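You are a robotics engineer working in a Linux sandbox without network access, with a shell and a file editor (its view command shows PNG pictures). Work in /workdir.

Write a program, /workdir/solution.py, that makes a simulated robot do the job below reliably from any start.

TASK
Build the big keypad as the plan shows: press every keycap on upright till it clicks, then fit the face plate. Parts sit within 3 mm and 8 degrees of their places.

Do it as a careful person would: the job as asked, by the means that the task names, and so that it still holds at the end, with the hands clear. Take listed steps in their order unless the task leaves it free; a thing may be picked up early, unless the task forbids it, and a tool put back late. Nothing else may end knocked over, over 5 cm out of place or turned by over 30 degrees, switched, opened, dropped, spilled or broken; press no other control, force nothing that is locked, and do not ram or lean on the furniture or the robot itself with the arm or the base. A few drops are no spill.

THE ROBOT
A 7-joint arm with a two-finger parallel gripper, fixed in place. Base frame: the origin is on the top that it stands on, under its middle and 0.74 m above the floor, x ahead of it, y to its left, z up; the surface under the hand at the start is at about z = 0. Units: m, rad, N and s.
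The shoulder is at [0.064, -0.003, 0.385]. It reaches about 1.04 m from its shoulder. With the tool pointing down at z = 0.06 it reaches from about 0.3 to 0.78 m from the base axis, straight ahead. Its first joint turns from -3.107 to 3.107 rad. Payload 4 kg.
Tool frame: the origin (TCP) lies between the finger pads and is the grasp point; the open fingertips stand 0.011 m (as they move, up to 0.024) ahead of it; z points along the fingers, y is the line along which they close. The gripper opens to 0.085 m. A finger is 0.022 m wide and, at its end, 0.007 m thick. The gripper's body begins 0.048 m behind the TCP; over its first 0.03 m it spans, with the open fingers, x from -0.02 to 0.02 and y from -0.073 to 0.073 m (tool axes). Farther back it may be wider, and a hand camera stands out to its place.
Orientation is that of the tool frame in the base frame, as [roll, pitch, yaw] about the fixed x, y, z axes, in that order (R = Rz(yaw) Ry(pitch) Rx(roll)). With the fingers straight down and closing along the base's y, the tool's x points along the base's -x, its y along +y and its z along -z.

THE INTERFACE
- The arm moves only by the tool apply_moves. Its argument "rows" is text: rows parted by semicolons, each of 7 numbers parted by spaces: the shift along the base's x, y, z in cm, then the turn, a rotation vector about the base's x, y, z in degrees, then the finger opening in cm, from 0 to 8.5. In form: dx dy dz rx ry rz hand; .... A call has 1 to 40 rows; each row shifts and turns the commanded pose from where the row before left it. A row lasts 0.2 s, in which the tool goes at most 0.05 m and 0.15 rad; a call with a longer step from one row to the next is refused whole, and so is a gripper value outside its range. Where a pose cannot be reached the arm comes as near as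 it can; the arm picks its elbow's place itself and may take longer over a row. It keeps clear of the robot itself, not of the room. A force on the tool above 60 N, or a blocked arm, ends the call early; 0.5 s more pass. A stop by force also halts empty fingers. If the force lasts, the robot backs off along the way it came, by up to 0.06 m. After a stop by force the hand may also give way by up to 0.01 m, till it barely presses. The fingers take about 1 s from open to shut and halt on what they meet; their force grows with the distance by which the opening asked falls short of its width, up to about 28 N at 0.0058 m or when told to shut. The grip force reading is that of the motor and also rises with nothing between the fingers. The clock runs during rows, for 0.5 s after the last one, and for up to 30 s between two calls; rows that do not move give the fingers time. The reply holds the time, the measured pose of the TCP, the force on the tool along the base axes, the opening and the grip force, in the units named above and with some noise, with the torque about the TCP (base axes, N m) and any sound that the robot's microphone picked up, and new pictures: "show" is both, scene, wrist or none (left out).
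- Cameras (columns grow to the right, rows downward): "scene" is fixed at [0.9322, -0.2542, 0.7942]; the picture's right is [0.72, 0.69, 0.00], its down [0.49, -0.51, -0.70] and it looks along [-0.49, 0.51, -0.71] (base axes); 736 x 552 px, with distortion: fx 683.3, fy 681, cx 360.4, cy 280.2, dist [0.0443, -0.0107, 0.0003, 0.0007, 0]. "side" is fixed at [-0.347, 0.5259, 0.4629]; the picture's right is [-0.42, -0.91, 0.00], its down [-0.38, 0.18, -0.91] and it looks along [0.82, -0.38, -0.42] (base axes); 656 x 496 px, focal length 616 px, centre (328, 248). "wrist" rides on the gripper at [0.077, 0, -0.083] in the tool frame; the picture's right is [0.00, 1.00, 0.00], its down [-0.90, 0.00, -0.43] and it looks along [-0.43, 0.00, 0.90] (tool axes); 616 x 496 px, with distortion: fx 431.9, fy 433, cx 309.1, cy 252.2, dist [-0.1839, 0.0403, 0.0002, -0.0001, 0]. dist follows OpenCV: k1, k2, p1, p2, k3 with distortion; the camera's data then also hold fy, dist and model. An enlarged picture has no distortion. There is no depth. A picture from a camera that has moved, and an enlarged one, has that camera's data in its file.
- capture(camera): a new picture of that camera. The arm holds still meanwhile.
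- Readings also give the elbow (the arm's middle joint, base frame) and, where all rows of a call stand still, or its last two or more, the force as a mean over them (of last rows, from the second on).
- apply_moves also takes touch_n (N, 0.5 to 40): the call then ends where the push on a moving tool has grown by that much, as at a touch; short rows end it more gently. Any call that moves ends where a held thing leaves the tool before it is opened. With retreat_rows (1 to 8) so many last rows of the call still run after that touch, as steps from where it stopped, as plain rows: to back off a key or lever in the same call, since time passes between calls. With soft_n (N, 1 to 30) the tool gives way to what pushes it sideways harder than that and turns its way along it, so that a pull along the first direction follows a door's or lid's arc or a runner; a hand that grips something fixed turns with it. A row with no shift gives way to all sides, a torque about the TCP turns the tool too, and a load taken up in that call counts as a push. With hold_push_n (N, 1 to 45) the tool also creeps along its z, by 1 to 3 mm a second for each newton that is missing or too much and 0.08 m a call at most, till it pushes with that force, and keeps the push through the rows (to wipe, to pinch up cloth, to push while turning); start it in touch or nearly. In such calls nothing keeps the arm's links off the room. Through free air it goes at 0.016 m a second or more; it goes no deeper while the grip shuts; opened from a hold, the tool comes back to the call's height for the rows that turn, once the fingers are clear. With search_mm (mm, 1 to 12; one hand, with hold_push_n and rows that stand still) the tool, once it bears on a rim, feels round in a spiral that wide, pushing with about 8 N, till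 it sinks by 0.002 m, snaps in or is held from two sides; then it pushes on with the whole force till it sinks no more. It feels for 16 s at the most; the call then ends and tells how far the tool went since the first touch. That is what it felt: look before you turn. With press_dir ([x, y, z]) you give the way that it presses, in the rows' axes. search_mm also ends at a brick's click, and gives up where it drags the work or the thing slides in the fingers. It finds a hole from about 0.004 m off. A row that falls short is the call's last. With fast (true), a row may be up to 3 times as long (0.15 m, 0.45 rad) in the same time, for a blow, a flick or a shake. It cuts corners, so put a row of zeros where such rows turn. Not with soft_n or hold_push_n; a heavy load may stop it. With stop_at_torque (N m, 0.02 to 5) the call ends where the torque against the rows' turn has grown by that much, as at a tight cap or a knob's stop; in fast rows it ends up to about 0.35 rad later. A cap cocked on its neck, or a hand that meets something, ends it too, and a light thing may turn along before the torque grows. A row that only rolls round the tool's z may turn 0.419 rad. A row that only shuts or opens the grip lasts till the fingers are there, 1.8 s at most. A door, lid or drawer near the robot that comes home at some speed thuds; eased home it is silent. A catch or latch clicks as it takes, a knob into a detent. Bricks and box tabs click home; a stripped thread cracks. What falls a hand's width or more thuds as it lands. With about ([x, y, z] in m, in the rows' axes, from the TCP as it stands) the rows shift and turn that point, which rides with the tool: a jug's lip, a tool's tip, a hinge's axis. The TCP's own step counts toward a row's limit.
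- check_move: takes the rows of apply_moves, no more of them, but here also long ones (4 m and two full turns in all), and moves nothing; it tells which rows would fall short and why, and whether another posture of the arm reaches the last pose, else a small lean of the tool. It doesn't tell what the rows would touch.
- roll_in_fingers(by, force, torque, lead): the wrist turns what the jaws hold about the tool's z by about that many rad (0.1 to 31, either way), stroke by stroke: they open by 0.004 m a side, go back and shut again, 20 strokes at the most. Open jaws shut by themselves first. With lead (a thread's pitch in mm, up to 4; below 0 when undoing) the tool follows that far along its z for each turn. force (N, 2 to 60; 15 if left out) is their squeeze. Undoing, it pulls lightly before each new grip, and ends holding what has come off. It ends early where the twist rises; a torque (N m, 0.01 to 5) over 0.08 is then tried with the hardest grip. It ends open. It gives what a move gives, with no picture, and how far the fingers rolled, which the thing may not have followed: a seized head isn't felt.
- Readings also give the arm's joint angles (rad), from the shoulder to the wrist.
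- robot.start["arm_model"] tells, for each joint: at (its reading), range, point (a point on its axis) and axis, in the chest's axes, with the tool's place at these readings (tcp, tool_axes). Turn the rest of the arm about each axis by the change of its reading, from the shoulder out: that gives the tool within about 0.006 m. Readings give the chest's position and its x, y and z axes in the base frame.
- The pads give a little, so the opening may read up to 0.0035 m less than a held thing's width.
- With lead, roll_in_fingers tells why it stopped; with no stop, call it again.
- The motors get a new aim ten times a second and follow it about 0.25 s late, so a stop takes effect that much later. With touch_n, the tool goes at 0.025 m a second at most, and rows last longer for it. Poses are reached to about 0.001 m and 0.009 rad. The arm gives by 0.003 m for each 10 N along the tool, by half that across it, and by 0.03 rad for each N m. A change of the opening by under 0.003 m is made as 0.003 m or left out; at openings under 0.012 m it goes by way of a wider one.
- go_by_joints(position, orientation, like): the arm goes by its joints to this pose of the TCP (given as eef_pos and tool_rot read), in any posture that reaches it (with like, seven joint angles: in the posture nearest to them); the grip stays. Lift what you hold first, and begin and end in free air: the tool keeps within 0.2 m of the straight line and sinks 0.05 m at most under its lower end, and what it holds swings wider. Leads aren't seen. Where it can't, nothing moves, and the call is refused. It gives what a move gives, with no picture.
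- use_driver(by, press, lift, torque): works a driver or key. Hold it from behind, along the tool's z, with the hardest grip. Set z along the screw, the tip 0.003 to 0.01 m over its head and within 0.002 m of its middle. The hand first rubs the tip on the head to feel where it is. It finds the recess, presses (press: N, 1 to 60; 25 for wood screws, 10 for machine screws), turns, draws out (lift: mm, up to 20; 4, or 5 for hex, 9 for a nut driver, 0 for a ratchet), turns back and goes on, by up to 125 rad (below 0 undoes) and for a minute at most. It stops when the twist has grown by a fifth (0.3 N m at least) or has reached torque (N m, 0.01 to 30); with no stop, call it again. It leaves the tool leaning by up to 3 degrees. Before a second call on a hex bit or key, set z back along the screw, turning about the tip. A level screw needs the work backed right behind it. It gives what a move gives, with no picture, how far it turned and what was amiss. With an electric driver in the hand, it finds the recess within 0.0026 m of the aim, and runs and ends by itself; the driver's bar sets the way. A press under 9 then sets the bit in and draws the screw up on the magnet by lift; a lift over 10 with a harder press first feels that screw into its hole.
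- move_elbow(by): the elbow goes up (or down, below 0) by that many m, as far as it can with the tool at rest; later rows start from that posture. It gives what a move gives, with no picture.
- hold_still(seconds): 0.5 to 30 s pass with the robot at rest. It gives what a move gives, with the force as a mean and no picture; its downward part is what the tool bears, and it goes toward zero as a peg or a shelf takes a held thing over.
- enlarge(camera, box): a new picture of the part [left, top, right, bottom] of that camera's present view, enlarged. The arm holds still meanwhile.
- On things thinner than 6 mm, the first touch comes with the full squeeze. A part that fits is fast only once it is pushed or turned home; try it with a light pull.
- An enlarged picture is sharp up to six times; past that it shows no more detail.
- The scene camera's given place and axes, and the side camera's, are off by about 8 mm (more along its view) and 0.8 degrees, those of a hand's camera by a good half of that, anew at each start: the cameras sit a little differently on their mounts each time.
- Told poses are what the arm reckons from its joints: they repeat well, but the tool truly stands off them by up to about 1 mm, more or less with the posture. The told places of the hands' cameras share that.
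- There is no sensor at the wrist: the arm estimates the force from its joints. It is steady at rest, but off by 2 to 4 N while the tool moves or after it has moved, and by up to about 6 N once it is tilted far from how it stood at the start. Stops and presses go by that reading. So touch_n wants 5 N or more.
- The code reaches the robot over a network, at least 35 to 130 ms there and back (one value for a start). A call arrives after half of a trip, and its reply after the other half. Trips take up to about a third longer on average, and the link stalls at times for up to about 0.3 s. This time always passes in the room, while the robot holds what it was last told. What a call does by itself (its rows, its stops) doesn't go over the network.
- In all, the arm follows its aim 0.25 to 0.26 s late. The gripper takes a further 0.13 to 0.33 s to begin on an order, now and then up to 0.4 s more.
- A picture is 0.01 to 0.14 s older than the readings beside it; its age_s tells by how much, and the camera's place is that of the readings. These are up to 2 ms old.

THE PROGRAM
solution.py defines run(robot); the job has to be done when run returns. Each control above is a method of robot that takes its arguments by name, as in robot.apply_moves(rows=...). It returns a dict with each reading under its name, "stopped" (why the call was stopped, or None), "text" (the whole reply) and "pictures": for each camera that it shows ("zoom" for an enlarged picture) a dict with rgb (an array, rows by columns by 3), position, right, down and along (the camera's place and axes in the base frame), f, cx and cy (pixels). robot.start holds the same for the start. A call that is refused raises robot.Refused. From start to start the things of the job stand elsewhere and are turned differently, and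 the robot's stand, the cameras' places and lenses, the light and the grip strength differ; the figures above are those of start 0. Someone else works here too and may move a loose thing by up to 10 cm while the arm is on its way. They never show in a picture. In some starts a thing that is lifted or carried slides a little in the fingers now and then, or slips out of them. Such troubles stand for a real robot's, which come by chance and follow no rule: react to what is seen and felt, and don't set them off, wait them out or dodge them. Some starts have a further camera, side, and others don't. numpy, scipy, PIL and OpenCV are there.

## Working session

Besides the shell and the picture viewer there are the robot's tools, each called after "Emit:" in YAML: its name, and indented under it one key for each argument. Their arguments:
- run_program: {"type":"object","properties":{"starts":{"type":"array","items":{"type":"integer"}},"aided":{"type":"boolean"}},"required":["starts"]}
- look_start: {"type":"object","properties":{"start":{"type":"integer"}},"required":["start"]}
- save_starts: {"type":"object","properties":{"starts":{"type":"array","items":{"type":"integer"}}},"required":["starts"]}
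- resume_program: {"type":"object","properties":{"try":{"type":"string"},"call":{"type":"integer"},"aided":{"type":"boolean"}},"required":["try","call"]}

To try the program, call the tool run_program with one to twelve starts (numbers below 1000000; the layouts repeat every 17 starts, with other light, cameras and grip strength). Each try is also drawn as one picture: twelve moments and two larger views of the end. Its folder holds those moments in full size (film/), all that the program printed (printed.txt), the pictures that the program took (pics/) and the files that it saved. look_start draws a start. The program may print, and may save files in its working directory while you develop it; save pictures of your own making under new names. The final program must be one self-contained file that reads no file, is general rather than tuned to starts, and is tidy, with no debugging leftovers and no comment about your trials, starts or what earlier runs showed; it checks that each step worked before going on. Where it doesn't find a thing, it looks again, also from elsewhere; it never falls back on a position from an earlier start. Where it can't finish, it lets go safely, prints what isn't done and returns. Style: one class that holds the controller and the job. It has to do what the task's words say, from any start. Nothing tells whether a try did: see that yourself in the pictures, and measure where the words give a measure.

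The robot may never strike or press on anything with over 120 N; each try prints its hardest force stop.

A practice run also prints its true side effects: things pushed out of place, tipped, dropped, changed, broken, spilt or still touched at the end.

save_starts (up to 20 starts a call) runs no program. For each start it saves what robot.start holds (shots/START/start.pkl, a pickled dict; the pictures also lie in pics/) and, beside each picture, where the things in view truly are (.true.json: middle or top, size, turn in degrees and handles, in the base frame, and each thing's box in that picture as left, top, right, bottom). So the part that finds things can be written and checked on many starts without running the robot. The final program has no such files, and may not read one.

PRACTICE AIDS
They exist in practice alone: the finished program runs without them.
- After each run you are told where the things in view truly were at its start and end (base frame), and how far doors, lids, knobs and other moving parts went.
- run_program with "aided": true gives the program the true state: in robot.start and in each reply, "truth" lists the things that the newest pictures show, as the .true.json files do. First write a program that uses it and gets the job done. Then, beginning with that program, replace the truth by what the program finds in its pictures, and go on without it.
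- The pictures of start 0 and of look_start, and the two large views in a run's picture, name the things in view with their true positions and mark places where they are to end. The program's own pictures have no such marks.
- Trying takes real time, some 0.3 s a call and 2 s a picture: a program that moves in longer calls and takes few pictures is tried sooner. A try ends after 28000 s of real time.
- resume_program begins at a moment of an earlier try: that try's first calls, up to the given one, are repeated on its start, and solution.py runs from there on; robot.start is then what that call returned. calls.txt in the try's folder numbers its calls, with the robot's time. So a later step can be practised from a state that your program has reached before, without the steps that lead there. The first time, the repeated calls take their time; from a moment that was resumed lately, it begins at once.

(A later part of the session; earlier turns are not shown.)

```bash
cd /workdir/dev; cat part2.py
```

```text
# ---------------------------------------------------------------- the arm

def arm_model(start):
    """The joints and the tool at some joint angles, in the base frame."""
    model, chest = start["arm_model"], shift(*start["chest position"])
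    chest[:3, :3] = np.transpose(start["chest axes"])
    tool = shift(*model["tcp"])
    tool[:3, :3] = np.transpose(model["tool_axes"])
    return SimpleNamespace(joints=np.array(model["at"]), limits=np.array(model["range"]), tool=chest @ tool,
                           points=apply(chest, model["point"]), axes=np.array(model["axis"]) @ chest[:3, :3].T)


def posture_at(arm, joints):
    """Where the tool, the shoulder, the elbow and the wrist are, and how the joints move the tool."""
    links = np.tile(np.eye(4), (len(joints), 1, 1))
    links[:, :3, :3] = Rotation.from_rotvec(arm.axes * (joints - arm.joints)[:, None]).as_matrix()
    links[:, :3, 3] = arm.points - np.einsum("nij,nj->ni", links[:, :3, :3], arm.points)
    frames = np.array(list(accumulate(links, np.matmul)))
    points = np.einsum("nij,nj->ni", frames[:, :3, :3], arm.points) + frames[:, :3, 3]
    axes = np.einsum("nij,nj->ni", frames[:, :3, :3], arm.axes)
    tool = frames[-1] @ arm.tool
    line = (points[5] - points[1]) / np.linalg.norm(points[5] - points[1])
    return SimpleNamespace(joints=joints, tool=tool, shoulder=points[1], elbow=points[3], wrist=points[5],
                           line=line, jacobian=np.vstack([np.cross(axes, tool[:3, 3] - points).T, axes.T]))


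def swivel_of(posture):
    """How far the elbow is turned to the right, round the line from the shoulder to the wrist."""
    right, upper_arm = np.cross(posture.line, (0, 0, 1)), posture.elbow - posture.shoulder
    return np.arctan2(upper_arm @ right, upper_arm @ np.cross(right, posture.line))


def follow(arm, posture, poses, swivel=0.0):
    """The postures in which the arm passes poses: it moves its joints as little as it can.

    With swivel, the elbow also turns by that much at each pose.
    """
    for pose in poses:
        free = np.linalg.svd(posture.jacobian)[2][-1] if swivel else np.zeros(len(posture.joints))
        extra = swivel and free * swivel / (posture.line @ posture.jacobian[3:, :3] @ free[:3])
        for change in (extra, 0.0):
            change += np.linalg.pinv(posture.jacobian) @ np.concatenate(difference(posture.tool, pose))
            posture = posture_at(arm, posture.joints + np.clip(change, -0.6, 0.6))
        yield posture


def swing_elbow(arm, posture, angle):
    """The postures through which the elbow swings by an angle while the tool is at rest."""
    count = int(np.ceil(abs(angle) / 0.1))
    return [posture, *follow(arm, posture, [posture.tool] * count, angle / max(count, 1))]


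# ---------------------------------------------------------------- the hand

def attitude(heading, lean, roll=0.0):
    return turn(z=heading) @ turn(y=-lean) @ turn(x=np.pi + roll)


def angles_of(tool):
    heading, pitch, roll = Rotation.from_matrix((tool @ turn(x=np.pi))[:3, :3]).as_euler("ZYX")
    return heading, -pitch, roll


def pinch(heading, lean, depth):
    """The tool's pose, in a face's frame, that centres the pads on its sides, depth below it."""
    tool = attitude(heading, lean)
    across, along = np.meshgrid(np.linspace(-PAD_HALF_WIDTH, PAD_HALF_WIDTH, 23),
                                np.linspace(FINGERTIP - 0.037, FINGERTIP, 38))
    pad = apply(tool, np.stack([across, np.zeros_like(across), along], -1)).reshape(-1, 3)
    drop = -depth - pad[:, 2].min()
    x, y, _ = pad[pad[:, 2] + drop <= 0].mean(0)
    return shift(-x, -y, drop) @ tool


def way_out(grasp):
    """Two poses from a grasp on: straight up past the neighbours, then back along the fingers."""
    raised = shift(z=0.018) @ grasp
    return [raised, raised @ shift(z=-0.045)]


def fingertip_height(tool):
    return apply(tool, [(side * PAD_HALF_WIDTH, 0, FINGERTIP) for side in (-1, 1)])[:, 2].min()


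def clearance(tool, opening, obstacles):
    """The least distance of the hand from some points; below zero where they are inside it."""
    points = apply(inverse(tool), obstacles)
    points[:, 1] = np.abs(points[:, 1])
    boxes = np.concatenate([np.array(FINGER_BOXES) + (0, opening / 2, 0), BODY_BOXES])
    boxes[len(FINGER_BOXES):, 0, 1] = -boxes[len(FINGER_BOXES):, 1, 1]
    outside = np.maximum(boxes[:, :1] - points, points - boxes[:, 1:])
    return (np.linalg.norm(np.maximum(outside, 0), axis=-1) + np.minimum(outside.max(-1), 0)).min()


def nearest(points, pose):
    """Those of some points that the hand may come near when it works at a pose."""
    return points[np.argsort(np.linalg.norm(points - pose[:3, 3], axis=1))[:4000]]


class KeypadBuilder:
    """Drives the arm, and builds the keypad with it."""

    def __init__(self, robot):
        self.robot = robot
        self.clicked = False
        self.note(robot.start)
        self.opening = WIDE_OPEN
        self.arm = arm_model(robot.start)
        joints = np.vstack([self.arm.points, self.arm.tool[:3, 3]])
        self.shoulder = np.r_[joints[0, :2], joints[1, 2]]
        self.upper_arm, self.forearm, self.hand_length = np.linalg.norm(np.diff(joints[1::2], axis=0), axis=1)
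        self.lens = make_view(robot.start["pictures"]["wrist"])
        self.camera_on_tool = inverse(self.tool) @ self.lens.told
        self.mount = np.eye(4)  # corrects the told pose of the hand's camera
        self.skews = []  # how far held keycaps look turned, though they sit square to the pads
        self.bench = None  # the board's pose as first seen, which tells where the shelves are
        self.stance = None  # a posture from which the arm gets everywhere
        self.board = None
        self.wood_warmth = None
        self.plate = None
        self.keys = {}  # the loose keycaps whose places are known
        self.last_seen = None  # where a keycap went missing
        self.seated = set()
        self.failed_grasps = []

    # ------------------------------------------------------------ moving

    def note(self, reply):
        """Take in the readings of a reply; tells whether the call ran to its end."""
        self.reading = reply
        self.tool = shift(*reply["eef_pos"])
        self.tool[:3, :3] = Rotation.from_euler("xyz", reply["tool_rot"]).as_matrix()
        self.clicked |= any(word in str(reply.get("heard")) for word in ("snap", "click"))
        return not reply.get("stopped")

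    def command(self, control, **arguments):
        """Move the arm by one of the robot's controls; tells whether the call ran to its end."""
        try:
            return self.note(control(**arguments))
        except self.robot.Refused:
            return False

    def rows(self, path):
        numbers = [[*(100 * move), *np.degrees(rotation), 100 * self.opening]
                   for move, rotation in map(difference, path, path[1:])]
        return ";".join(" ".join(f"{number:.4f}" for number in row) for row in numbers)

    def move(self, poses, step=0.047, **options):
        """Go straight from pose to pose; tells whether the arm got through unstopped."""
        path = steps([self.tool, *poses], step, 0.145)
        return all(self.command(self.robot.apply_moves, rows=self.rows(path[first:first + 41]), **options)
                   for first in range(0, len(path) - 1, 40))

    def lift(self, height):
        return self.move([shift(z=height) @ self.tool], step=0.015)

    def rise_to(self, height):
        if self.tool[2, 3] < height:
            self.lift(height - self.tool[2, 3])

    def touch_down(self, target, force=TOUCH, step=0.004):
        """Sink to a pose, or till the hand meets something twice at the same height and eases off."""
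        for _ in range(5):
            height = self.tool[2, 3]
            if self.move([target], step=step, touch_n=force):
                return
            if height - self.tool[2, 3] < 0.001:
                break
        self.lift(0.0006)

    def settle(self, target):
        """Take out what the arm is left short of a pose; tells whether it is about there."""
        for _ in range(2):
            if close_to(self.tool, target, 0.001, 0.012) or not self.move([target, target]):
                break
        return close_to(self.tool, target, 0.003, 0.03)

    def set_opening(self, opening):
        self.opening = opening
        self.move([self.tool])

    def holding(self):
        return self.opening == 0 and self.reading["gripper_width"] > 0.003

    def holds(self, width):
        return self.holding() and width - 0.004 < self.reading["gripper_width"] < width + 0.002

    def push_down(self, force, **options):
        """Press straight down with a force for a moment."""
        self.command(self.robot.apply_moves, rows=self.rows([self.tool] * 6), hold_push_n=force,
                     press_dir=[0, 0, -1], **options)

    def azimuth(self, point):
        return np.arctan2(point[1] - self.shoulder[1], point[0] - self.shoulder[0])

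    def wrist_of(self, tool):
        return apply(tool, (0, 0, -self.hand_length))

    def twist_of(self, tool):
        """About how far the last joint is from the middle of its range."""
        return wrap(angles_of(tool)[0] - self.azimuth(self.wrist_of(tool)) - 0.5 * self.elbow_side())

    def reachable(self, tool):
        """Whether the wrist is neither too near the shoulder nor too far from it."""
        span = np.linalg.norm(self.wrist_of(tool) - self.shoulder)
        return 0.265 < span < self.upper_arm + self.forearm - 0.012

    def elbow_side(self):
        """1 if the front of the bench lies to the right of the arm, else -1."""
        return np.sign(np.cross(self.bench[:3, 3] - self.shoulder, self.bench[:3, 1])[2])

    def posture(self):
        return posture_at(self.arm, np.array(self.reading["joint angles"]))

    def room(self, posture):
        """The margins of a posture: elbow swung out, over the table, off the shelves and the stops."""
        _, y, z = apply(inverse(self.bench), np.linspace(posture.elbow, posture.wrist, 9)).T
        shelves = np.hypot(np.maximum(SHELF_FRONT - y, 0), np.maximum(SHELF_HEIGHT - z, 0)).min()
        stops = np.minimum(posture.joints - self.arm.limits[:, 0], self.arm.limits[:, 1] - posture.joints)
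        swivel = self.elbow_side() * swivel_of(posture) - np.interp(posture.joints[3], (2.0, 2.25), (0.35, 0.7))
        return np.r_[swivel, z[0] - 0.22, shelves - ARM_ROOM, stops - 0.04]

    def route(self, end, height, long_way, timing):
        """Poses that swing round the shoulder to the end, no lower than height on the way.

        The hand turns the short or the long way round, within the part of the way that timing names.
        """
        def polar(tool):
            heading, lean, roll = angles_of(tool)
            x, y, z = tool[:3, 3]
            azimuth = self.azimuth((x, y))
            radius = np.linalg.norm((x, y) - self.shoulder[:2])
            return np.array([azimuth, radius, max(z, height), heading - azimuth, lean, roll])

        if apart(self.tool, end) < 0.01 and close_to(self.tool, end, 0.1, 0.15):
            return [end]
        first = polar(self.tool)
        change = wrap(polar(end) - first)
        change[3] -= long_way * 2 * np.pi * np.sign(change[3])
        count = 2 + int(max(apart(self.tool, end) / 0.038, np.abs(change[3:]).max() / 0.27))
        poses = []
        for part in np.linspace(0, 1, min(count, 24)):
            parts = np.repeat([part, np.interp(part, timing, (0, 1))], 3)
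            azimuth, radius, z, twist, lean, roll = first + change * parts
            x, y = self.shoulder[:2] + radius * np.array([np.cos(azimuth), np.sin(azimuth)])
            poses.append(shift(x, y, z) @ attitude(azimuth + twist, lean, roll))
        return poses + [end]

    def plan_travel(self, end, height, then):
        """By how much the elbow has to rise first, and the routes on which the arm then has room."""
        if not all(map(self.reachable, [end, *then])):
            return 0, []
        posture = self.posture()
        least = np.minimum(self.room(posture), 0) - 0.002
        swings = (0, 0.3, -0.3, 0.15, -0.15, 0.6, -0.6, 0.9, -0.9, 1.2)
        if self.elbow_side() * swivel_of(posture) < 0.12:
            swings, least[0] = [0], -np.inf
        for long_way in (False, True):
            routes = [self.route(end, height, long_way, timing) for timing in ((0, 1), (0.5, 1), (0, 0.5))]
            paths = [steps([self.tool, *poses, *then], 0.06, 0.3) for poses in routes]
            for swing in swings:
                swung = swing_elbow(self.arm, posture, self.elbow_side() * swing)
                roomy = [poses for poses, path in zip(routes, paths)
                         if all(np.all(self.room(passed) >= least)
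                                for passed in chain(swung, follow(self.arm, swung[-1], path)))]
                if roomy:
                    return swung[-1].elbow[2] - posture.elbow[2], roomy
        return 0, []

    def in_reach(self, poses):
        return "would fall short" not in self.robot.check_move(rows=self.rows([self.tool, *poses]))

    def travel(self, end, height=0.1, then=()):
        """Bring the tool over the things on the table to a pose, if it can go on from there as told.

        The elbow doesn't always go as foreseen, so the way on is checked again on arrival.
        """
        arrived = False
        for _ in range(7):
            rise, routes = self.plan_travel(end, height, then)
            if rise:
                if not self.command(self.robot.move_elbow, by=float(rise)):
                    break
            elif arrived:
                return bool(routes)
            else:
                poses = next((poses for poses in routes if self.in_reach([*poses, *then])), None)
                arrived = poses is not None and self.move(poses + [end])
                if not arrived:
                    break
        return False

    def go_by_joints(self, tool, joints):
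        orientation = Rotation.from_matrix(tool[:3, :3]).as_euler("xyz")
        self.command(self.robot.go_by_joints, position=tool[:3, 3].tolist(), orientation=orientation.tolist(),
                     like=joints.tolist())

    def take_up_stance(self):
        """Go to free air before the board, and swing the elbow out to the front of the bench."""
        point = apply(self.bench, (0, -0.17, 0.22))
        stance = shift(*point) @ attitude(self.azimuth(point), 0)
        if self.travel(stance, 0.15):
            posture = self.posture()
            if self.elbow_side() * swivel_of(posture) < 0.5:
                swing = 0.7 * self.elbow_side() - swivel_of(posture)
                self.go_by_joints(stance, swing_elbow(self.arm, posture, swing)[-1].joints)
            self.stance = self.posture()
        elif self.stance is not None:
            self.rise_to(0.18)
            self.move([shift(*(0.04 * np.sign(point - self.tool[:3, 3])[:2])) @ self.tool])
            self.go_by_joints(self.stance.tool, self.stance.joints)
< truncated lines 313-610 >
...s()))
            if not (placeable and self.carry(held, seat, KEY_HEIGHT)):
                break
            if self.track_board(self.picture()) or looked_again:
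                return self.measure_held_key(key, held)
            if not self.find_board_again():
                break
        return None

    def slip_onto_stem(self, key, held, feel):
        """Lower a keycap till its stem is in it, feeling round for it if told; tells whether it is."""
        seat = self.seat(key.name)
        home = seat @ inverse(held)
        over_stem = shift(z=STEM_TOP + KEY_HEIGHT - SEATED_TOP + 0.004) @ home
        if not (self.move([shift(z=0.022) @ over_stem, over_stem, over_stem], step=0.012, touch_n=FIRM_TOUCH)
                and self.settle(over_stem)):
            return False
        self.touch_down(shift(z=-0.007) @ home, FIRM_TOUCH, step=0.002)
        if feel and self.tool[2, 3] - home[2, 3] > 0.0055:
            self.push_down(FIRM_TOUCH, search_mm=4)
        if self.clicked or not self.holding():
            return self.clicked
        held = self.measure_held_key(key, held)
        return held is not None and close_to(self.tool @ held, shift(z=0.001) @ seat, 0.0036, 0.1)

    def press_home(self, name):
        """Press a keycap with the shut fingertips till it clicks; tells whether it is home.

        One that bears the hardest push in silence, at the right height, has clicked before.
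        """
        face = self.seat(name)[:3, 3]
        self.opening = 0.0
        for heading in (angles_of(self.tool)[0], self.azimuth(face)):
            on_face = shift(*face) @ attitude(heading, 0) @ shift(z=-FINGERTIP)
            if self.travel(shift(z=0.025) @ on_face, then=[on_face]):
                break
        else:
            return False
        self.set_opening(0.0)
        self.clicked = False
        self.move([shift(z=-0.007) @ on_face], step=0.004, touch_n=FIRM_TOUCH)
        on_keycap = abs(self.tool[2, 3] - on_face[2, 3]) < 0.004
        for force in PUSHES:
            if on_keycap and not self.clicked:
                self.push_down(force)
        self.lift(0.05)
        return on_keycap

    def press_on(self, key, held):
        """Put the held keycap on its stem and press it home; tells whether it is."""
        self.clicked = False
        for attempt in range(4):
            measured = self.hover_over_stem(key, held)
            if measured is None:
                break
            held = measured
            home = self.seat(key.name) @ inverse(held)
            if not self.can_place(home, np.vstack(self.posts())) or fingertip_height(home) < self.board[2, 3] + 0.004:
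                break
            if self.slip_onto_stem(key, held, feel=attempt >= 2):
                self.last_seen = self.seat(key.name)
                self.set_opening(SEAT_OPENING)
                self.lift(0.03)
                return self.clicked or self.press_home(key.name)
            self.lift(0.02)
        self.set_aside(held)
        self.find_board_again()
        return False

    def set_aside(self, held):
        """Set a keycap down on the free table before the board, with this pose in the hand level."""
        self.move([self.tool])
        obstacles = self.obstacles()
        for twist, y, x in product((0, 1, -1), (-0.17, -0.24, -0.31), (0.08, 0.0, 0.16, -0.08)):
            point = apply(self.board, (x, y, KEY_HEIGHT - BOARD_HEIGHT))
            spot = shift(*point) @ turn(z=self.azimuth(point) + twist - angles_of(inverse(held))[0])
            placed = spot @ inverse(held)
            free = self.reachable(placed) and clearance(placed, WIDE_OPEN, obstacles) > 0.015
            if self.holding() and free and self.carry(held, spot, KEY_HEIGHT):
                break
        self.last_seen = self.tool @ held
        self.put_down_here()

    def plan_turns(self, middle):
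        """Ways to take a tipped keycap and set it down upright, or else on its side; best first.

        Set down askew, it settles by itself: on its broad underside even from a steep angle.
        """
        lowest = middle[2, 3] - np.abs(middle[2, :3]) @ KEY_HALF
        floor = grid(0.15, 0.006).reshape(-1, 3) + (*middle[:2, 3], lowest)
        obstacles = np.vstack([nearest(self.obstacles(), middle), floor])
        plans = []
        for rest, lean in product(Rotation.create_group("O").as_rotvec(), np.radians(np.arange(-70, 91, 5))):
            upright, set_lean = turn(*rest)[2, 2], np.clip(lean, LEANS[0], LEANS[-1])
            facing_middle, askew = turn(*-rest) @ attitude(0, lean), abs(lean - set_lean)
            _, pick_lean, roll = angles_of(middle @ facing_middle)
            if not LEANS[0] <= pick_lean <= LEANS[-1] or abs(roll) > 0.7 or askew > (0.62 if upright > 0.5 else 0.2):
                continue
            width = 2 * np.abs(facing_middle[:3, 1]) @ KEY_HALF
            for beyond, aside in product((0.003, 0, -0.003), (0, -0.004, 0.004)):
                grip = facing_middle @ shift(aside, 0, beyond - FINGERTIP)
                room = clearance(middle @ grip, width + KEY_PLAY, obstacles)
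                cost = (0.2 * (abs(pick_lean) + abs(set_lean) + abs(roll)) + 0.5 * askew - upright
                        - 30 * beyond + 20 * abs(aside) + self.grasp_cost(middle @ grip, room) + 3 * (room < 0.001))
                plans.append(SimpleNamespace(part=middle, grip=grip, width=width, opening=width + KEY_PLAY,
                                             leeway=beyond + 0.007, set_lean=set_lean, cost=cost))
        return sorted((plan for plan in plans if self.reachable(middle @ plan.grip)), key=lambda plan: plan.cost)

    def turn_key(self, middle):
        """Take a tipped keycap, and set it down on the free table turned as far as the hand can."""
        self.last_seen = middle
        plan = self.approach(self.plan_turns(middle))
        held = plan and self.grasp(plan, middle)
        if held is not None:
            self.set_aside(shift(*held[:3, 3]) @ inverse(attitude(0, plan.set_lean)))

    def recover(self, names, in_doubt):
        """Look at where a keycap went missing, and turn it if it has tipped over; tells whether it had.

        A legend read from above settles it, unless that is in doubt; else the place is seen from all sides.
        """
        place = np.r_[self.last_seen[:2, 3], self.board[2, 3] + 0.008]
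        above = self.look_at(place, 0.3)
        if above and not in_doubt:
            self.take_stock(above)
        if all(name in self.keys for name in names):
            return False
        around = [self.look_at(place, 0.3, twist, -0.26) for twist in np.radians(range(0, 360, 60))]
        views = list(filter(None, [above, *around]))
        votes = [stray_card(view, self.board, self.wood_warmth, self.blocks()) for view in views]
        middle = see_tipped_key(views, votes, place, names) if len(views) >= 3 else None
        if middle is not None:
            self.turn_key(middle)
        return middle is not None

    def check_keys(self):
        """Look at the board; gives the names of the keycaps that are seen upright on their stems."""
        good = set()
        for twist in (0.0, 0.8, -0.8):
            view = len(good) < len(SEATS) and self.look_at(apply(self.board, (*CIRCUIT[:2], 0)), 0.23, twist)
            if view and (self.track_board(view) or self.find_board_again()):
                view = self.close_up(self.board @ shift(*CIRCUIT[:2], SEATED_TOP), 0.085)
                for name in set(SEATS) - good:
                    pose, score = fit_key(view, name, self.seat(name), FLAT_AXES)
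                    if score > 0 and close_to(pose, self.seat(name), 0.0025, 0.1):
                        good.add(name)
        return good

    def mount_key(self, key):
        """Bring a keycap home on its stem; tells whether it is."""
        if self.on_stem(key):
            return self.press_home(self.keys.pop(key.name).name)
        held = self.pick_key(key)
        return held is not None and self.press_on(key, held)

    def next_key(self, names):
        """The keycap to take next: one that lies in the way on the board, or else the easiest."""
        def cost(name):
            astray = inside(apply(inverse(self.board), self.keys[name].pose[:3, 3]), BOARD_WOOD)
            return min([plan.cost for plan in self.plan_key(name)], default=9) - 2 * astray

        return min(names, key=cost)

    def mount_keys(self):
        """Press all keycaps on; tells whether all are seen on their stems in the end."""
        tries = dict.fromkeys(SEATS, 0)
        while True:
            if len(self.seated) == len(SEATS):
                self.square_up_camera()
                self.seated = self.check_keys()
            wanted = [name for name in SEATS if name not in self.seated and tries[name] < 12]
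            if not wanted:
                return len(self.seated) == len(SEATS)
            lost = [name for name in wanted if name not in self.keys]
            if lost and self.last_seen is not None and self.recover(lost, max(map(tries.get, lost)) >= 5):
                tries.update({name: tries[name] + 1 for name in lost})
                continue
            if not self.survey(lambda: all(name in self.keys for name in wanted), self.last_seen):
                tries.update({name: tries[name] + 6 for name in wanted if name not in self.keys})
                wanted = [name for name in wanted if name in self.keys]
            if wanted:
                name = self.next_key(wanted)
                tries[name] += 1
                if self.mount_key(self.keys[name]):
                    self.seated.add(name)

    # ------------------------------------------------------------ the face plate

    def plate_seat(self):
        return self.board @ shift(z=POST_TOP + PLATE_THICKNESS)

    def look_at_plate(self, expected):
        """Look at the plate from above; gives its pose, or None if it isn't about there."""
        view = self.look_at(expected[:3, 3], 0.26)
        return view and see_plate(view, expected, 0.12)

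    def pick_plate(self):
        """Take the plate by its display; gives its pose in the hand, or None."""
        display = shift(*DISPLAY[:2], DISPLAY_HEIGHT)
        plan = self.approach(self.plan_grasps("plate", self.plate @ display, self.plate_seat() @ display, (0, 2),
                                              (0.016,), 2 * DISPLAY[3], DISPLAY_PLAY))
        plate = plan and see_plate(self.picture(), self.plate, 0.12)
        if plate is None or not close_to(plate, self.plate, 0.012, 0.1):
            return None
        held = self.grasp(plan, plate @ display)
        return None if held is None else held @ inverse(display)

    def measure_held_plate(self, held):
        """Where the plate now sits in the fingers, or None."""
        plate = fit_plate(self.picture(), self.tool @ held, 0.45)
        return None if plate is None else inverse(self.tool) @ plate

    def hover_over_dowels(self, held, seat):
        """Bring the plate, level, to just above the dowels; gives its pose in the hand, or None."""
        over_dowels = shift(z=DOWEL_TOP - POST_TOP + 0.005) @ seat
        for _ in range(4):
            held = self.measure_held_plate(held)
            if held is None or close_to(self.tool @ held, over_dowels, 0.0012, 0.01):
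                break
            self.move([over_dowels @ inverse(held)] * 2, step=0.006, touch_n=FIRM_TOUCH)
        return held

    def slip_onto_dowels(self, held, seat):
        """Lower the plate till it meets something; tells whether it is then down on the posts."""
        self.touch_down(shift(z=-0.004) @ seat @ inverse(held))
        if not close_to(self.tool @ held, seat, 0.004, 0.03):
            held = self.measure_held_plate(held)
        return self.holding() and held is not None and close_to(self.tool @ held, seat, 0.004, 0.03)

    def lay_plate(self, held):
        """Carry the plate to the board, lay it over the dowels and let go; tells whether it is down.

        It stops short of the board first, where the camera sees the board past it. If it catches
        on the dowels, it is lifted and tried a little to each side.
        """
        if not (self.carry(held, self.plate_seat() @ shift(y=-0.085), PLATE_ROOM)
                and self.track_board(self.picture()) and self.carry(held, self.plate_seat(), PLATE_ROOM)):
            return False
        for x, y in ((0, 0), (1, 0), (-1, 0), (0, 1), (0, -1)):
            seat = self.plate_seat() @ shift(0.002 * x, 0.002 * y)
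            held = self.hover_over_dowels(held, seat) if self.holding() else None
            if held is None:
                break
            if self.slip_onto_dowels(held, seat):
                self.set_opening(SEAT_OPENING)
                self.move(way_out(self.tool), step=0.015)
                return True
            self.lift(CARRY_HEIGHT - POST_TOP)
        return False

    def plate_is_fitted(self):
        """Whether the plate lies level at the height of the posts, which it only can round the keys."""
        seat = self.plate_seat()
        return close_to(self.plate, shift(*self.plate[:2, 3], seat[2, 3]) @ turn(z=yaw_of(self.plate)), 0.0025, 0.03)

    def mount_plate(self):
        """Fit the face plate; tells whether it is seen in its place in the end."""
        for _ in range(8):
            last_seen = self.plate
            self.plate = None if last_seen is None else self.look_at_plate(last_seen)
            if not self.survey(lambda: self.plate is not None, last_seen):
                return False
            if self.plate_is_fitted():
                return True
            held = self.pick_plate()
            if held is None:
                continue
            if self.lay_plate(held):
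                self.plate = self.plate_seat()
                continue
            self.move([self.tool])
            if not (self.holding() and self.carry(held, self.plate, PLATE_ROOM)):
                self.plate = self.tool @ held
            self.put_down_here()
            self.find_board_again()
        return False

    # ------------------------------------------------------------ the job

    def undone(self):
        """What is left of the job, in words."""
        missing = [name for name in SEATS if name not in self.seated]
        keycaps = f"keycaps not pressed on: {', '.join(missing)}; " if missing else ""
        return ("switch board not found; " if self.board is None else "") + keycaps + "face plate not fitted"

    def build(self):
        """Do the job and say how it went; the hand ends empty and clear of everything."""
        try:
            built = self.find_board() and self.mount_keys() and self.mount_plate()
        except Exception as error:
            print(f"Stopped by {type(error).__name__}: {error}")
            built = False
        self.put_down_here()
        self.rise_to(0.15)
        print("The keypad is built." if built else f"Not done: {self.undone()}.")


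def run(robot):
    KeypadBuilder(robot).build()
```

```bash
cd /workdir/dev; sed -n 310,615p part2.py
```

```text
            self.rise_to(0.18)
            self.move([shift(*(0.04 * np.sign(point - self.tool[:3, 3])[:2])) @ self.tool])
            self.go_by_joints(self.stance.tool, self.stance.joints)

    # ------------------------------------------------------------ looking

    def picture(self):
        return make_view(self.robot.capture(camera="wrist")["pictures"]["wrist"], self.mount)

    def close_up(self, pose, half):
        """An enlarged picture of what lies within half of a pose."""
        self.lens.camera = self.tool @ self.camera_on_tool @ self.mount
        pixels = project(self.lens, apply(pose, grid(half, half).reshape(-1, 3)))
        corners = np.clip([pixels.min(0), pixels.max(0)], 0, self.lens.size).astype(int)
        if np.any(corners[1] - corners[0] < 40):
            return self.picture()
        reply = self.robot.enlarge(camera="wrist", box=corners.ravel().tolist())
        return make_view(reply["pictures"]["zoom"], self.mount)

    def aim(self, point, distance, twist, lean):
        """The tool's pose at which the hand's camera has a point in the middle of its picture."""
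        tool = attitude(self.azimuth(point) + twist, lean)
        return shift(*(point - apply(tool @ self.camera_on_tool, (0, 0, distance)))) @ tool

    def in_free_air(self, tool):
        """Whether the hand can stand at a pose, over the parts and with its camera short of the plan."""
        relative = inverse(self.bench) @ tool
        return self.reachable(tool) and relative[2, 3] > 0.06 and (relative @ self.camera_on_tool)[1, 3] < 0.25

    def look_at(self, point, distance, twist=0.0, lean=0.44):
        """A picture of a point, from as near to the wished attitude as the arm can get, or None."""
        changes = sorted(product(np.arange(-1.2, 1.3, 0.4), np.arange(-0.6, 0.5, 0.15)),
                         key=lambda change: 0.4 * abs(change[0]) + abs(change[1]))
        poses = [self.aim(np.asarray(point), distance, twist + more_twist, lean + more_lean)
                 for more_twist, more_lean in changes]
        if not self.holding():
            self.opening = WIDE_OPEN
        if any(map(self.travel, list(filter(self.in_free_air, poses))[:5])):
            return self.picture()
        self.take_up_stance()
        return None

    def board_guesses(self):
        """Poses at which the fixed cameras see something like the board, then some beside those."""
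        for camera in ("scene", "side"):
            if camera in self.robot.start["pictures"]:
                view = make_view(self.robot.capture(camera=camera)["pictures"][camera])
                yield match_pattern(view, shift(*self.shoulder[:2], BOARD_HEIGHT), 0.7, greenness, board_pattern)
        for angle in (0.5, -1.0, -0.5):
            yield shift(*self.shoulder) @ turn(z=angle) @ shift(*-self.shoulder) @ self.bench

    def find_board(self):
        """Find the board, and learn from it how the hand's camera sits."""
        for self.bench in self.board_guesses():
            self.take_up_stance()
            view = self.look_at(self.bench[:3, 3], 0.3)
            board = view and see_board(view, self.bench, 0.2)
            if board is not None:
                if not close_to(board, self.bench, 0.15, 0.6):
                    self.bench = board
                if self.calibrate(board):
                    return True
        return False

    def calibrate(self, board):
        """Fit the board's pose and the camera's mount to views from all round; tells whether they agree."""
        middle = apply(board, (*CIRCUIT[:2], 0))
        views, boards = [], []
        for twist, lean in ((0, 0.5), (0, -0.2), (-1.5, 0.15), (0, 0.15), (1.5, 0.15)):
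            view = self.look_at(middle, 0.22, twist, lean)
            seen = view and see_board(view, board, 0.06)
            if seen is not None:
                views.append(view)
                boards.append(seen)
        if len(views) < 3:
            return False
        traces = [trace_outlines(view, seen, board_outlines(view, seen), 0.0015)
                  for view, seen in zip(views, boards)]

        def errors(amounts):
            mount, pose = nudge(self.mount, amounts[:6]), nudge(boards[0], amounts[6:], LEVEL_AXES)
            return np.concatenate([edge_errors(trace, view.told @ mount, pose)
                                   for view, trace in zip(views, traces)])

        amounts = least_squares(errors, np.zeros(10), loss="soft_l1", f_scale=0.0004, x_scale=0.001).x
        if np.median(np.abs(errors(amounts))) > 0.0006:
            return False
        self.mount, self.board = nudge(self.mount, amounts[:6]), nudge(boards[0], amounts[6:], LEVEL_AXES)
        bare_wood = apply(self.board @ shift(*DISPLAY[:2]), grid(0.015, 0.003))
        self.wood_warmth = np.median([warmth(sample(view, bare_wood, 0.003)[0]) for view in views])
        return True

    def square_up_camera(self):
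        """Correct the camera's mount round the tool's z, by how skew the held keycaps have looked."""
        if len(self.skews) >= len(SEATS):
            correction = turn(z=-np.median(self.skews))
            self.mount = inverse(self.camera_on_tool) @ correction @ self.camera_on_tool @ self.mount
            self.skews.clear()

    def track_board(self, view):
        """Correct the board's pose by a picture; tells whether the board is seen about where it was."""
        least_share = 0.33 if self.holding() else 0.5  # a held part hides some of it
        board = fit_board(view, self.board, (0.005, 0.003, 0.0015), FLAT_AXES, self.seated, least_share)
        if board is not None:
            self.board = board
        return board is not None

    def find_board_again(self):
        """Look at the whole board from above and note where it is now; tells whether it was seen."""
        for distance, twist in ((0.26, 0.0), (0.34, 0.8), (0.34, -0.8)):
            view = self.look_at(apply(self.board, (*CIRCUIT[:2], 0)), distance, twist)
            if view and self.track_board(view):
                return True
            board = view and see_board(view, self.board, 0.16, self.seated)
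            if board is not None:
                self.board = levelled(board, self.board[2, 3])
                return self.track_board(view)
        return False

    def table_height(self):
        return self.board[2, 3] - BOARD_HEIGHT

    def seat(self, name):
        return self.board @ shift(*SEATS[name], SEATED_TOP)

    def note_keys(self, keys):
        """Add readings to the stock of loose keycaps, unless better ones gainsay them."""
        known = [key for key in self.keys.values() if all(key.name != new.name for new in keys)
                 or any(key.name == new.name and apart(key.pose, new.pose) < 0.005 for new in keys)]
        self.keys = {key.name: key for key in distinct(known + keys) if key.name not in self.seated}

    def take_stock(self, view):
        """Note the loose keycaps and the plate that a picture shows."""
        lying = self.table_height() + TRAY_FLOOR
        centre = meet_plane(view.camera[:3, 3], view.camera[:3, 2], lying + KEY_HEIGHT)
        keys = see_keys(view, shift(*centre), 0.34)
        if apart(self.board, shift(*centre)) < 0.2:
            keys += see_keys(view, self.board @ shift(z=SEATED_TOP), 0.11)
        self.note_keys(distinct(keys))
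        if self.plate is None:
            self.plate = see_plate(view, shift(*centre[:2], lying + PLATE_THICKNESS), 0.2)

    def survey(self, found, first=None):
        """Look from one place after another, beginning at first, till found() is true."""
        places = [apply(self.board, (x, y, 0)) for x, y in LOOKOUTS]
        if first is not None:
            places = sorted(places + [first[:3, 3]], key=lambda place: apart(shift(*place), first))
        for twist, (x, y, _) in product((0.0, 1.0), places):
            if found():
                break
            view = self.look_at((x, y, self.table_height() + KEY_HEIGHT), 0.3, twist)
            if view:
                self.take_stock(view)
        return found()

    # ------------------------------------------------------------ grasping

    def posts(self):
        return [walls(self.board, (x, y, half, half), bottom, top) for x, y in DOWELS
                for half, bottom, top in ((0.008, 0, POST_TOP), (0.003, POST_TOP, DOWEL_TOP))]

    def blocks(self, name=None):
        """Points on each of the posts, the known keycaps and the display, but for the named part."""
        faces = [key.pose for key in self.keys.values() if key.name != name] + list(map(self.seat, self.seated))
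        blocks = self.posts() + [walls(face, KEY_FACE, -KEY_HEIGHT, 0) for face in faces]
        if self.plate is not None and name != "plate":
            blocks.append(walls(self.plate, DISPLAY, 0, DISPLAY_HEIGHT))
        return blocks

    def obstacles(self, name=None):
        """Points on all that is known to stand on the table, but for the named part."""
        points = self.blocks(name) + [walls(self.board, BOARD_WOOD, -BOARD_HEIGHT, 0)]
        points += [walls(self.board, (*SEATS[bare], 0.005, 0.005), 0, STEM_TOP) for bare in set(SEATS) - self.seated]
        if self.plate is not None and name != "plate":
            points.append(walls(self.plate, PLATE, -PLATE_THICKNESS, 0))
        return np.vstack(points)

    def can_place(self, tool, posts, margin=0.0):
        """Whether the hand can let go at a pose over the board."""
        return (self.reachable(tool) and abs(angles_of(tool)[1]) < 0.55
                and clearance(tool, SEAT_OPENING, posts) > margin)

    def grasp_cost(self, grasp, room):
        """What speaks against a grasp: a twisted wrist, little room round the hand, and earlier failures."""
        tips = shift(z=FINGERTIP)
        failures = [failure for failure in self.failed_grasps if apart(failure @ tips, grasp @ tips) < 0.015]
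        return (0.08 * abs(self.twist_of(grasp)) + 150 * max(0, 0.004 - room)
                + sum(1.0 for failure in failures if abs(failure[:3, 1] @ grasp[:3, 1]) > 0.9)
                + sum(0.5 for failure in failures if close_to(failure, grasp, 0.01, 0.1)))

    def plan_grasps(self, name, face, seat, sides, depths, width, play):
        """Ways to take a part by the block under a face, so as to set it on its seat; easiest first."""
        obstacles, posts = nearest(self.obstacles(name), face), np.vstack(self.posts())
        plans = []
        for side, lean, depth in product(sides, LEANS, depths):
            grip = pinch(side * np.pi / 2, lean, depth)
            grasp, placed = face @ grip, seat @ grip
            if all(map(self.reachable, [grasp] + way_out(grasp))):
                cost = (abs(lean) + 60 * (depths[0] - depth)
                        + self.grasp_cost(grasp, clearance(grasp, width + play, obstacles))
                        + (0.06 * abs(self.twist_of(placed)) if self.can_place(placed, posts, 0.0015) else 0.5))
                plans.append(SimpleNamespace(part=face, grip=grip, width=width, opening=width + play,
                                             leeway=depth - 0.0045, cost=cost))
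        return sorted(plans, key=lambda plan: plan.cost)

    def approach(self, plans):
        """Go to the ready pose of the first plan that the arm can follow with some play; gives it."""
        for plan in plans[:80]:
            self.opening, grasp = plan.opening, plan.part @ plan.grip
            raised, ready = way_out(grasp)
            play = [shift(x, y) @ grasp for x, y in product((-0.002, 0.002), repeat=2)]
            if self.travel(ready, then=[raised, *play]):
                return plan
        self.take_up_stance()
        return None

    def grasp(self, plan, part):
        """Come down on a part from the ready pose, take it and lift it; gives its pose in the hand."""
        grasp = part @ plan.grip
        raised, ready = way_out(grasp)
        if self.move([ready, raised, raised], step=0.015, touch_n=FIRM_TOUCH) and self.settle(raised):
            self.touch_down(grasp)
            if self.tool[2, 3] - grasp[2, 3] < plan.leeway:
                self.set_opening(0.0)
                if self.holds(plan.width):
                    held = inverse(self.tool) @ part
                    held[1, 3] = 0  # the pads centre it
                    if self.move(way_out(self.tool), step=0.02) and self.holds(plan.width):
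                        return held
                    self.put_down_here()
                    return None
                self.set_opening(max(plan.opening, self.reading["gripper_width"] + 0.004))
        self.failed_grasps.append(grasp)
        self.move(way_out(self.tool))
        return None

    def put_down_here(self):
        """Lower whatever the fingers hold till it rests on something, let go and draw back."""
        self.move([self.tool])
        if self.holding():
            drop = fingertip_height(self.tool) - self.table_height() + 0.003
            self.touch_down(shift(z=-drop) @ self.tool)
            self.set_opening(min(self.reading["gripper_width"] + 0.008, WIDE_OPEN))
            self.move(way_out(self.tool))

    def carry(self, held, target, thickness):
        """Carry a part, level and clear of the dowels, to above its target."""
        end = levelled(target, self.board[2, 3] + CARRY_HEIGHT + thickness) @ inverse(held)
        placed = target @ inverse(held)
        way_on = [placed, *way_out(placed)]
        arrived = self.travel(end, end[2, 3], way_on)
        if self.holding() and not arrived:
            self.take_up_stance()
            arrived = self.travel(end, end[2, 3], way_on)
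        return arrived and self.holding()

    # ------------------------------------------------------------ the keycaps

    def plan_key(self, name):
        return self.plan_grasps(name, self.keys[name].pose, self.seat(name), range(4), (0.0105, 0.007),
                                2 * KEY_FACE[2], KEY_PLAY)

    def pick_key(self, key):
        """Look closely at a keycap and take it; gives its pose in the hand, or None."""
        plan = self.approach(self.plan_key(key.name))
        if not plan:
            return None
        view = self.close_up(key.pose, 0.032)
        face = measure_key(view, key.name, key.pose, ALL_AXES)
        self.last_seen = self.keys.pop(key.name).pose
        if face is None:
            return None
        if tilt_of(face) > TIPPED:
            self.turn_key(face @ shift(z=-KEY_HEIGHT / 2))
            return None
        key.pose = levelled(face) if tilt_of(face) < 0.1 else face
        key.ink = ink_image(view, key.pose, 0.0125)
        if close_to(key.pose, plan.part, 0.012, 0.15) and not self.on_stem(key):
            return self.grasp(plan, key.pose)
        self.keys[key.name] = key
        return None

    def on_stem(self, key):
        seat = self.seat(key.name)
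        return close_to(shift(z=seat[2, 3] - key.pose[2, 3]) @ key.pose, seat, 0.004, 0.14)

    def measure_held_key(self, key, held):
        """Where a keycap now sits in the fingers, or None."""
        expected, across = self.tool @ held, np.abs(held[1, :2]).argmax()
        face = follow_held_key(self.close_up(expected, 0.028), key, expected, across)
        if face is None:
            return None
        held = inverse(self.tool) @ face
        self.skews.append(np.arctan(-held[0, across] / held[1, across]))
        return held

    def hover_over_stem(self, key, held):
        """Carry a keycap to its stem and look at both; gives its pose in the hand, or None."""
        for looked_again in (False, True):
            seat = self.seat(key.name)
            placeable = self.can_place(seat @ inverse(held), np.vstack(self.posts()))
            if not (placeable and self.carry(held, seat, KEY_HEIGHT)):
                break
            if self.track_board(self.picture()) or looked_again:
                return self.measure_held_key(key, held)
            if not self.find_board_again():
```

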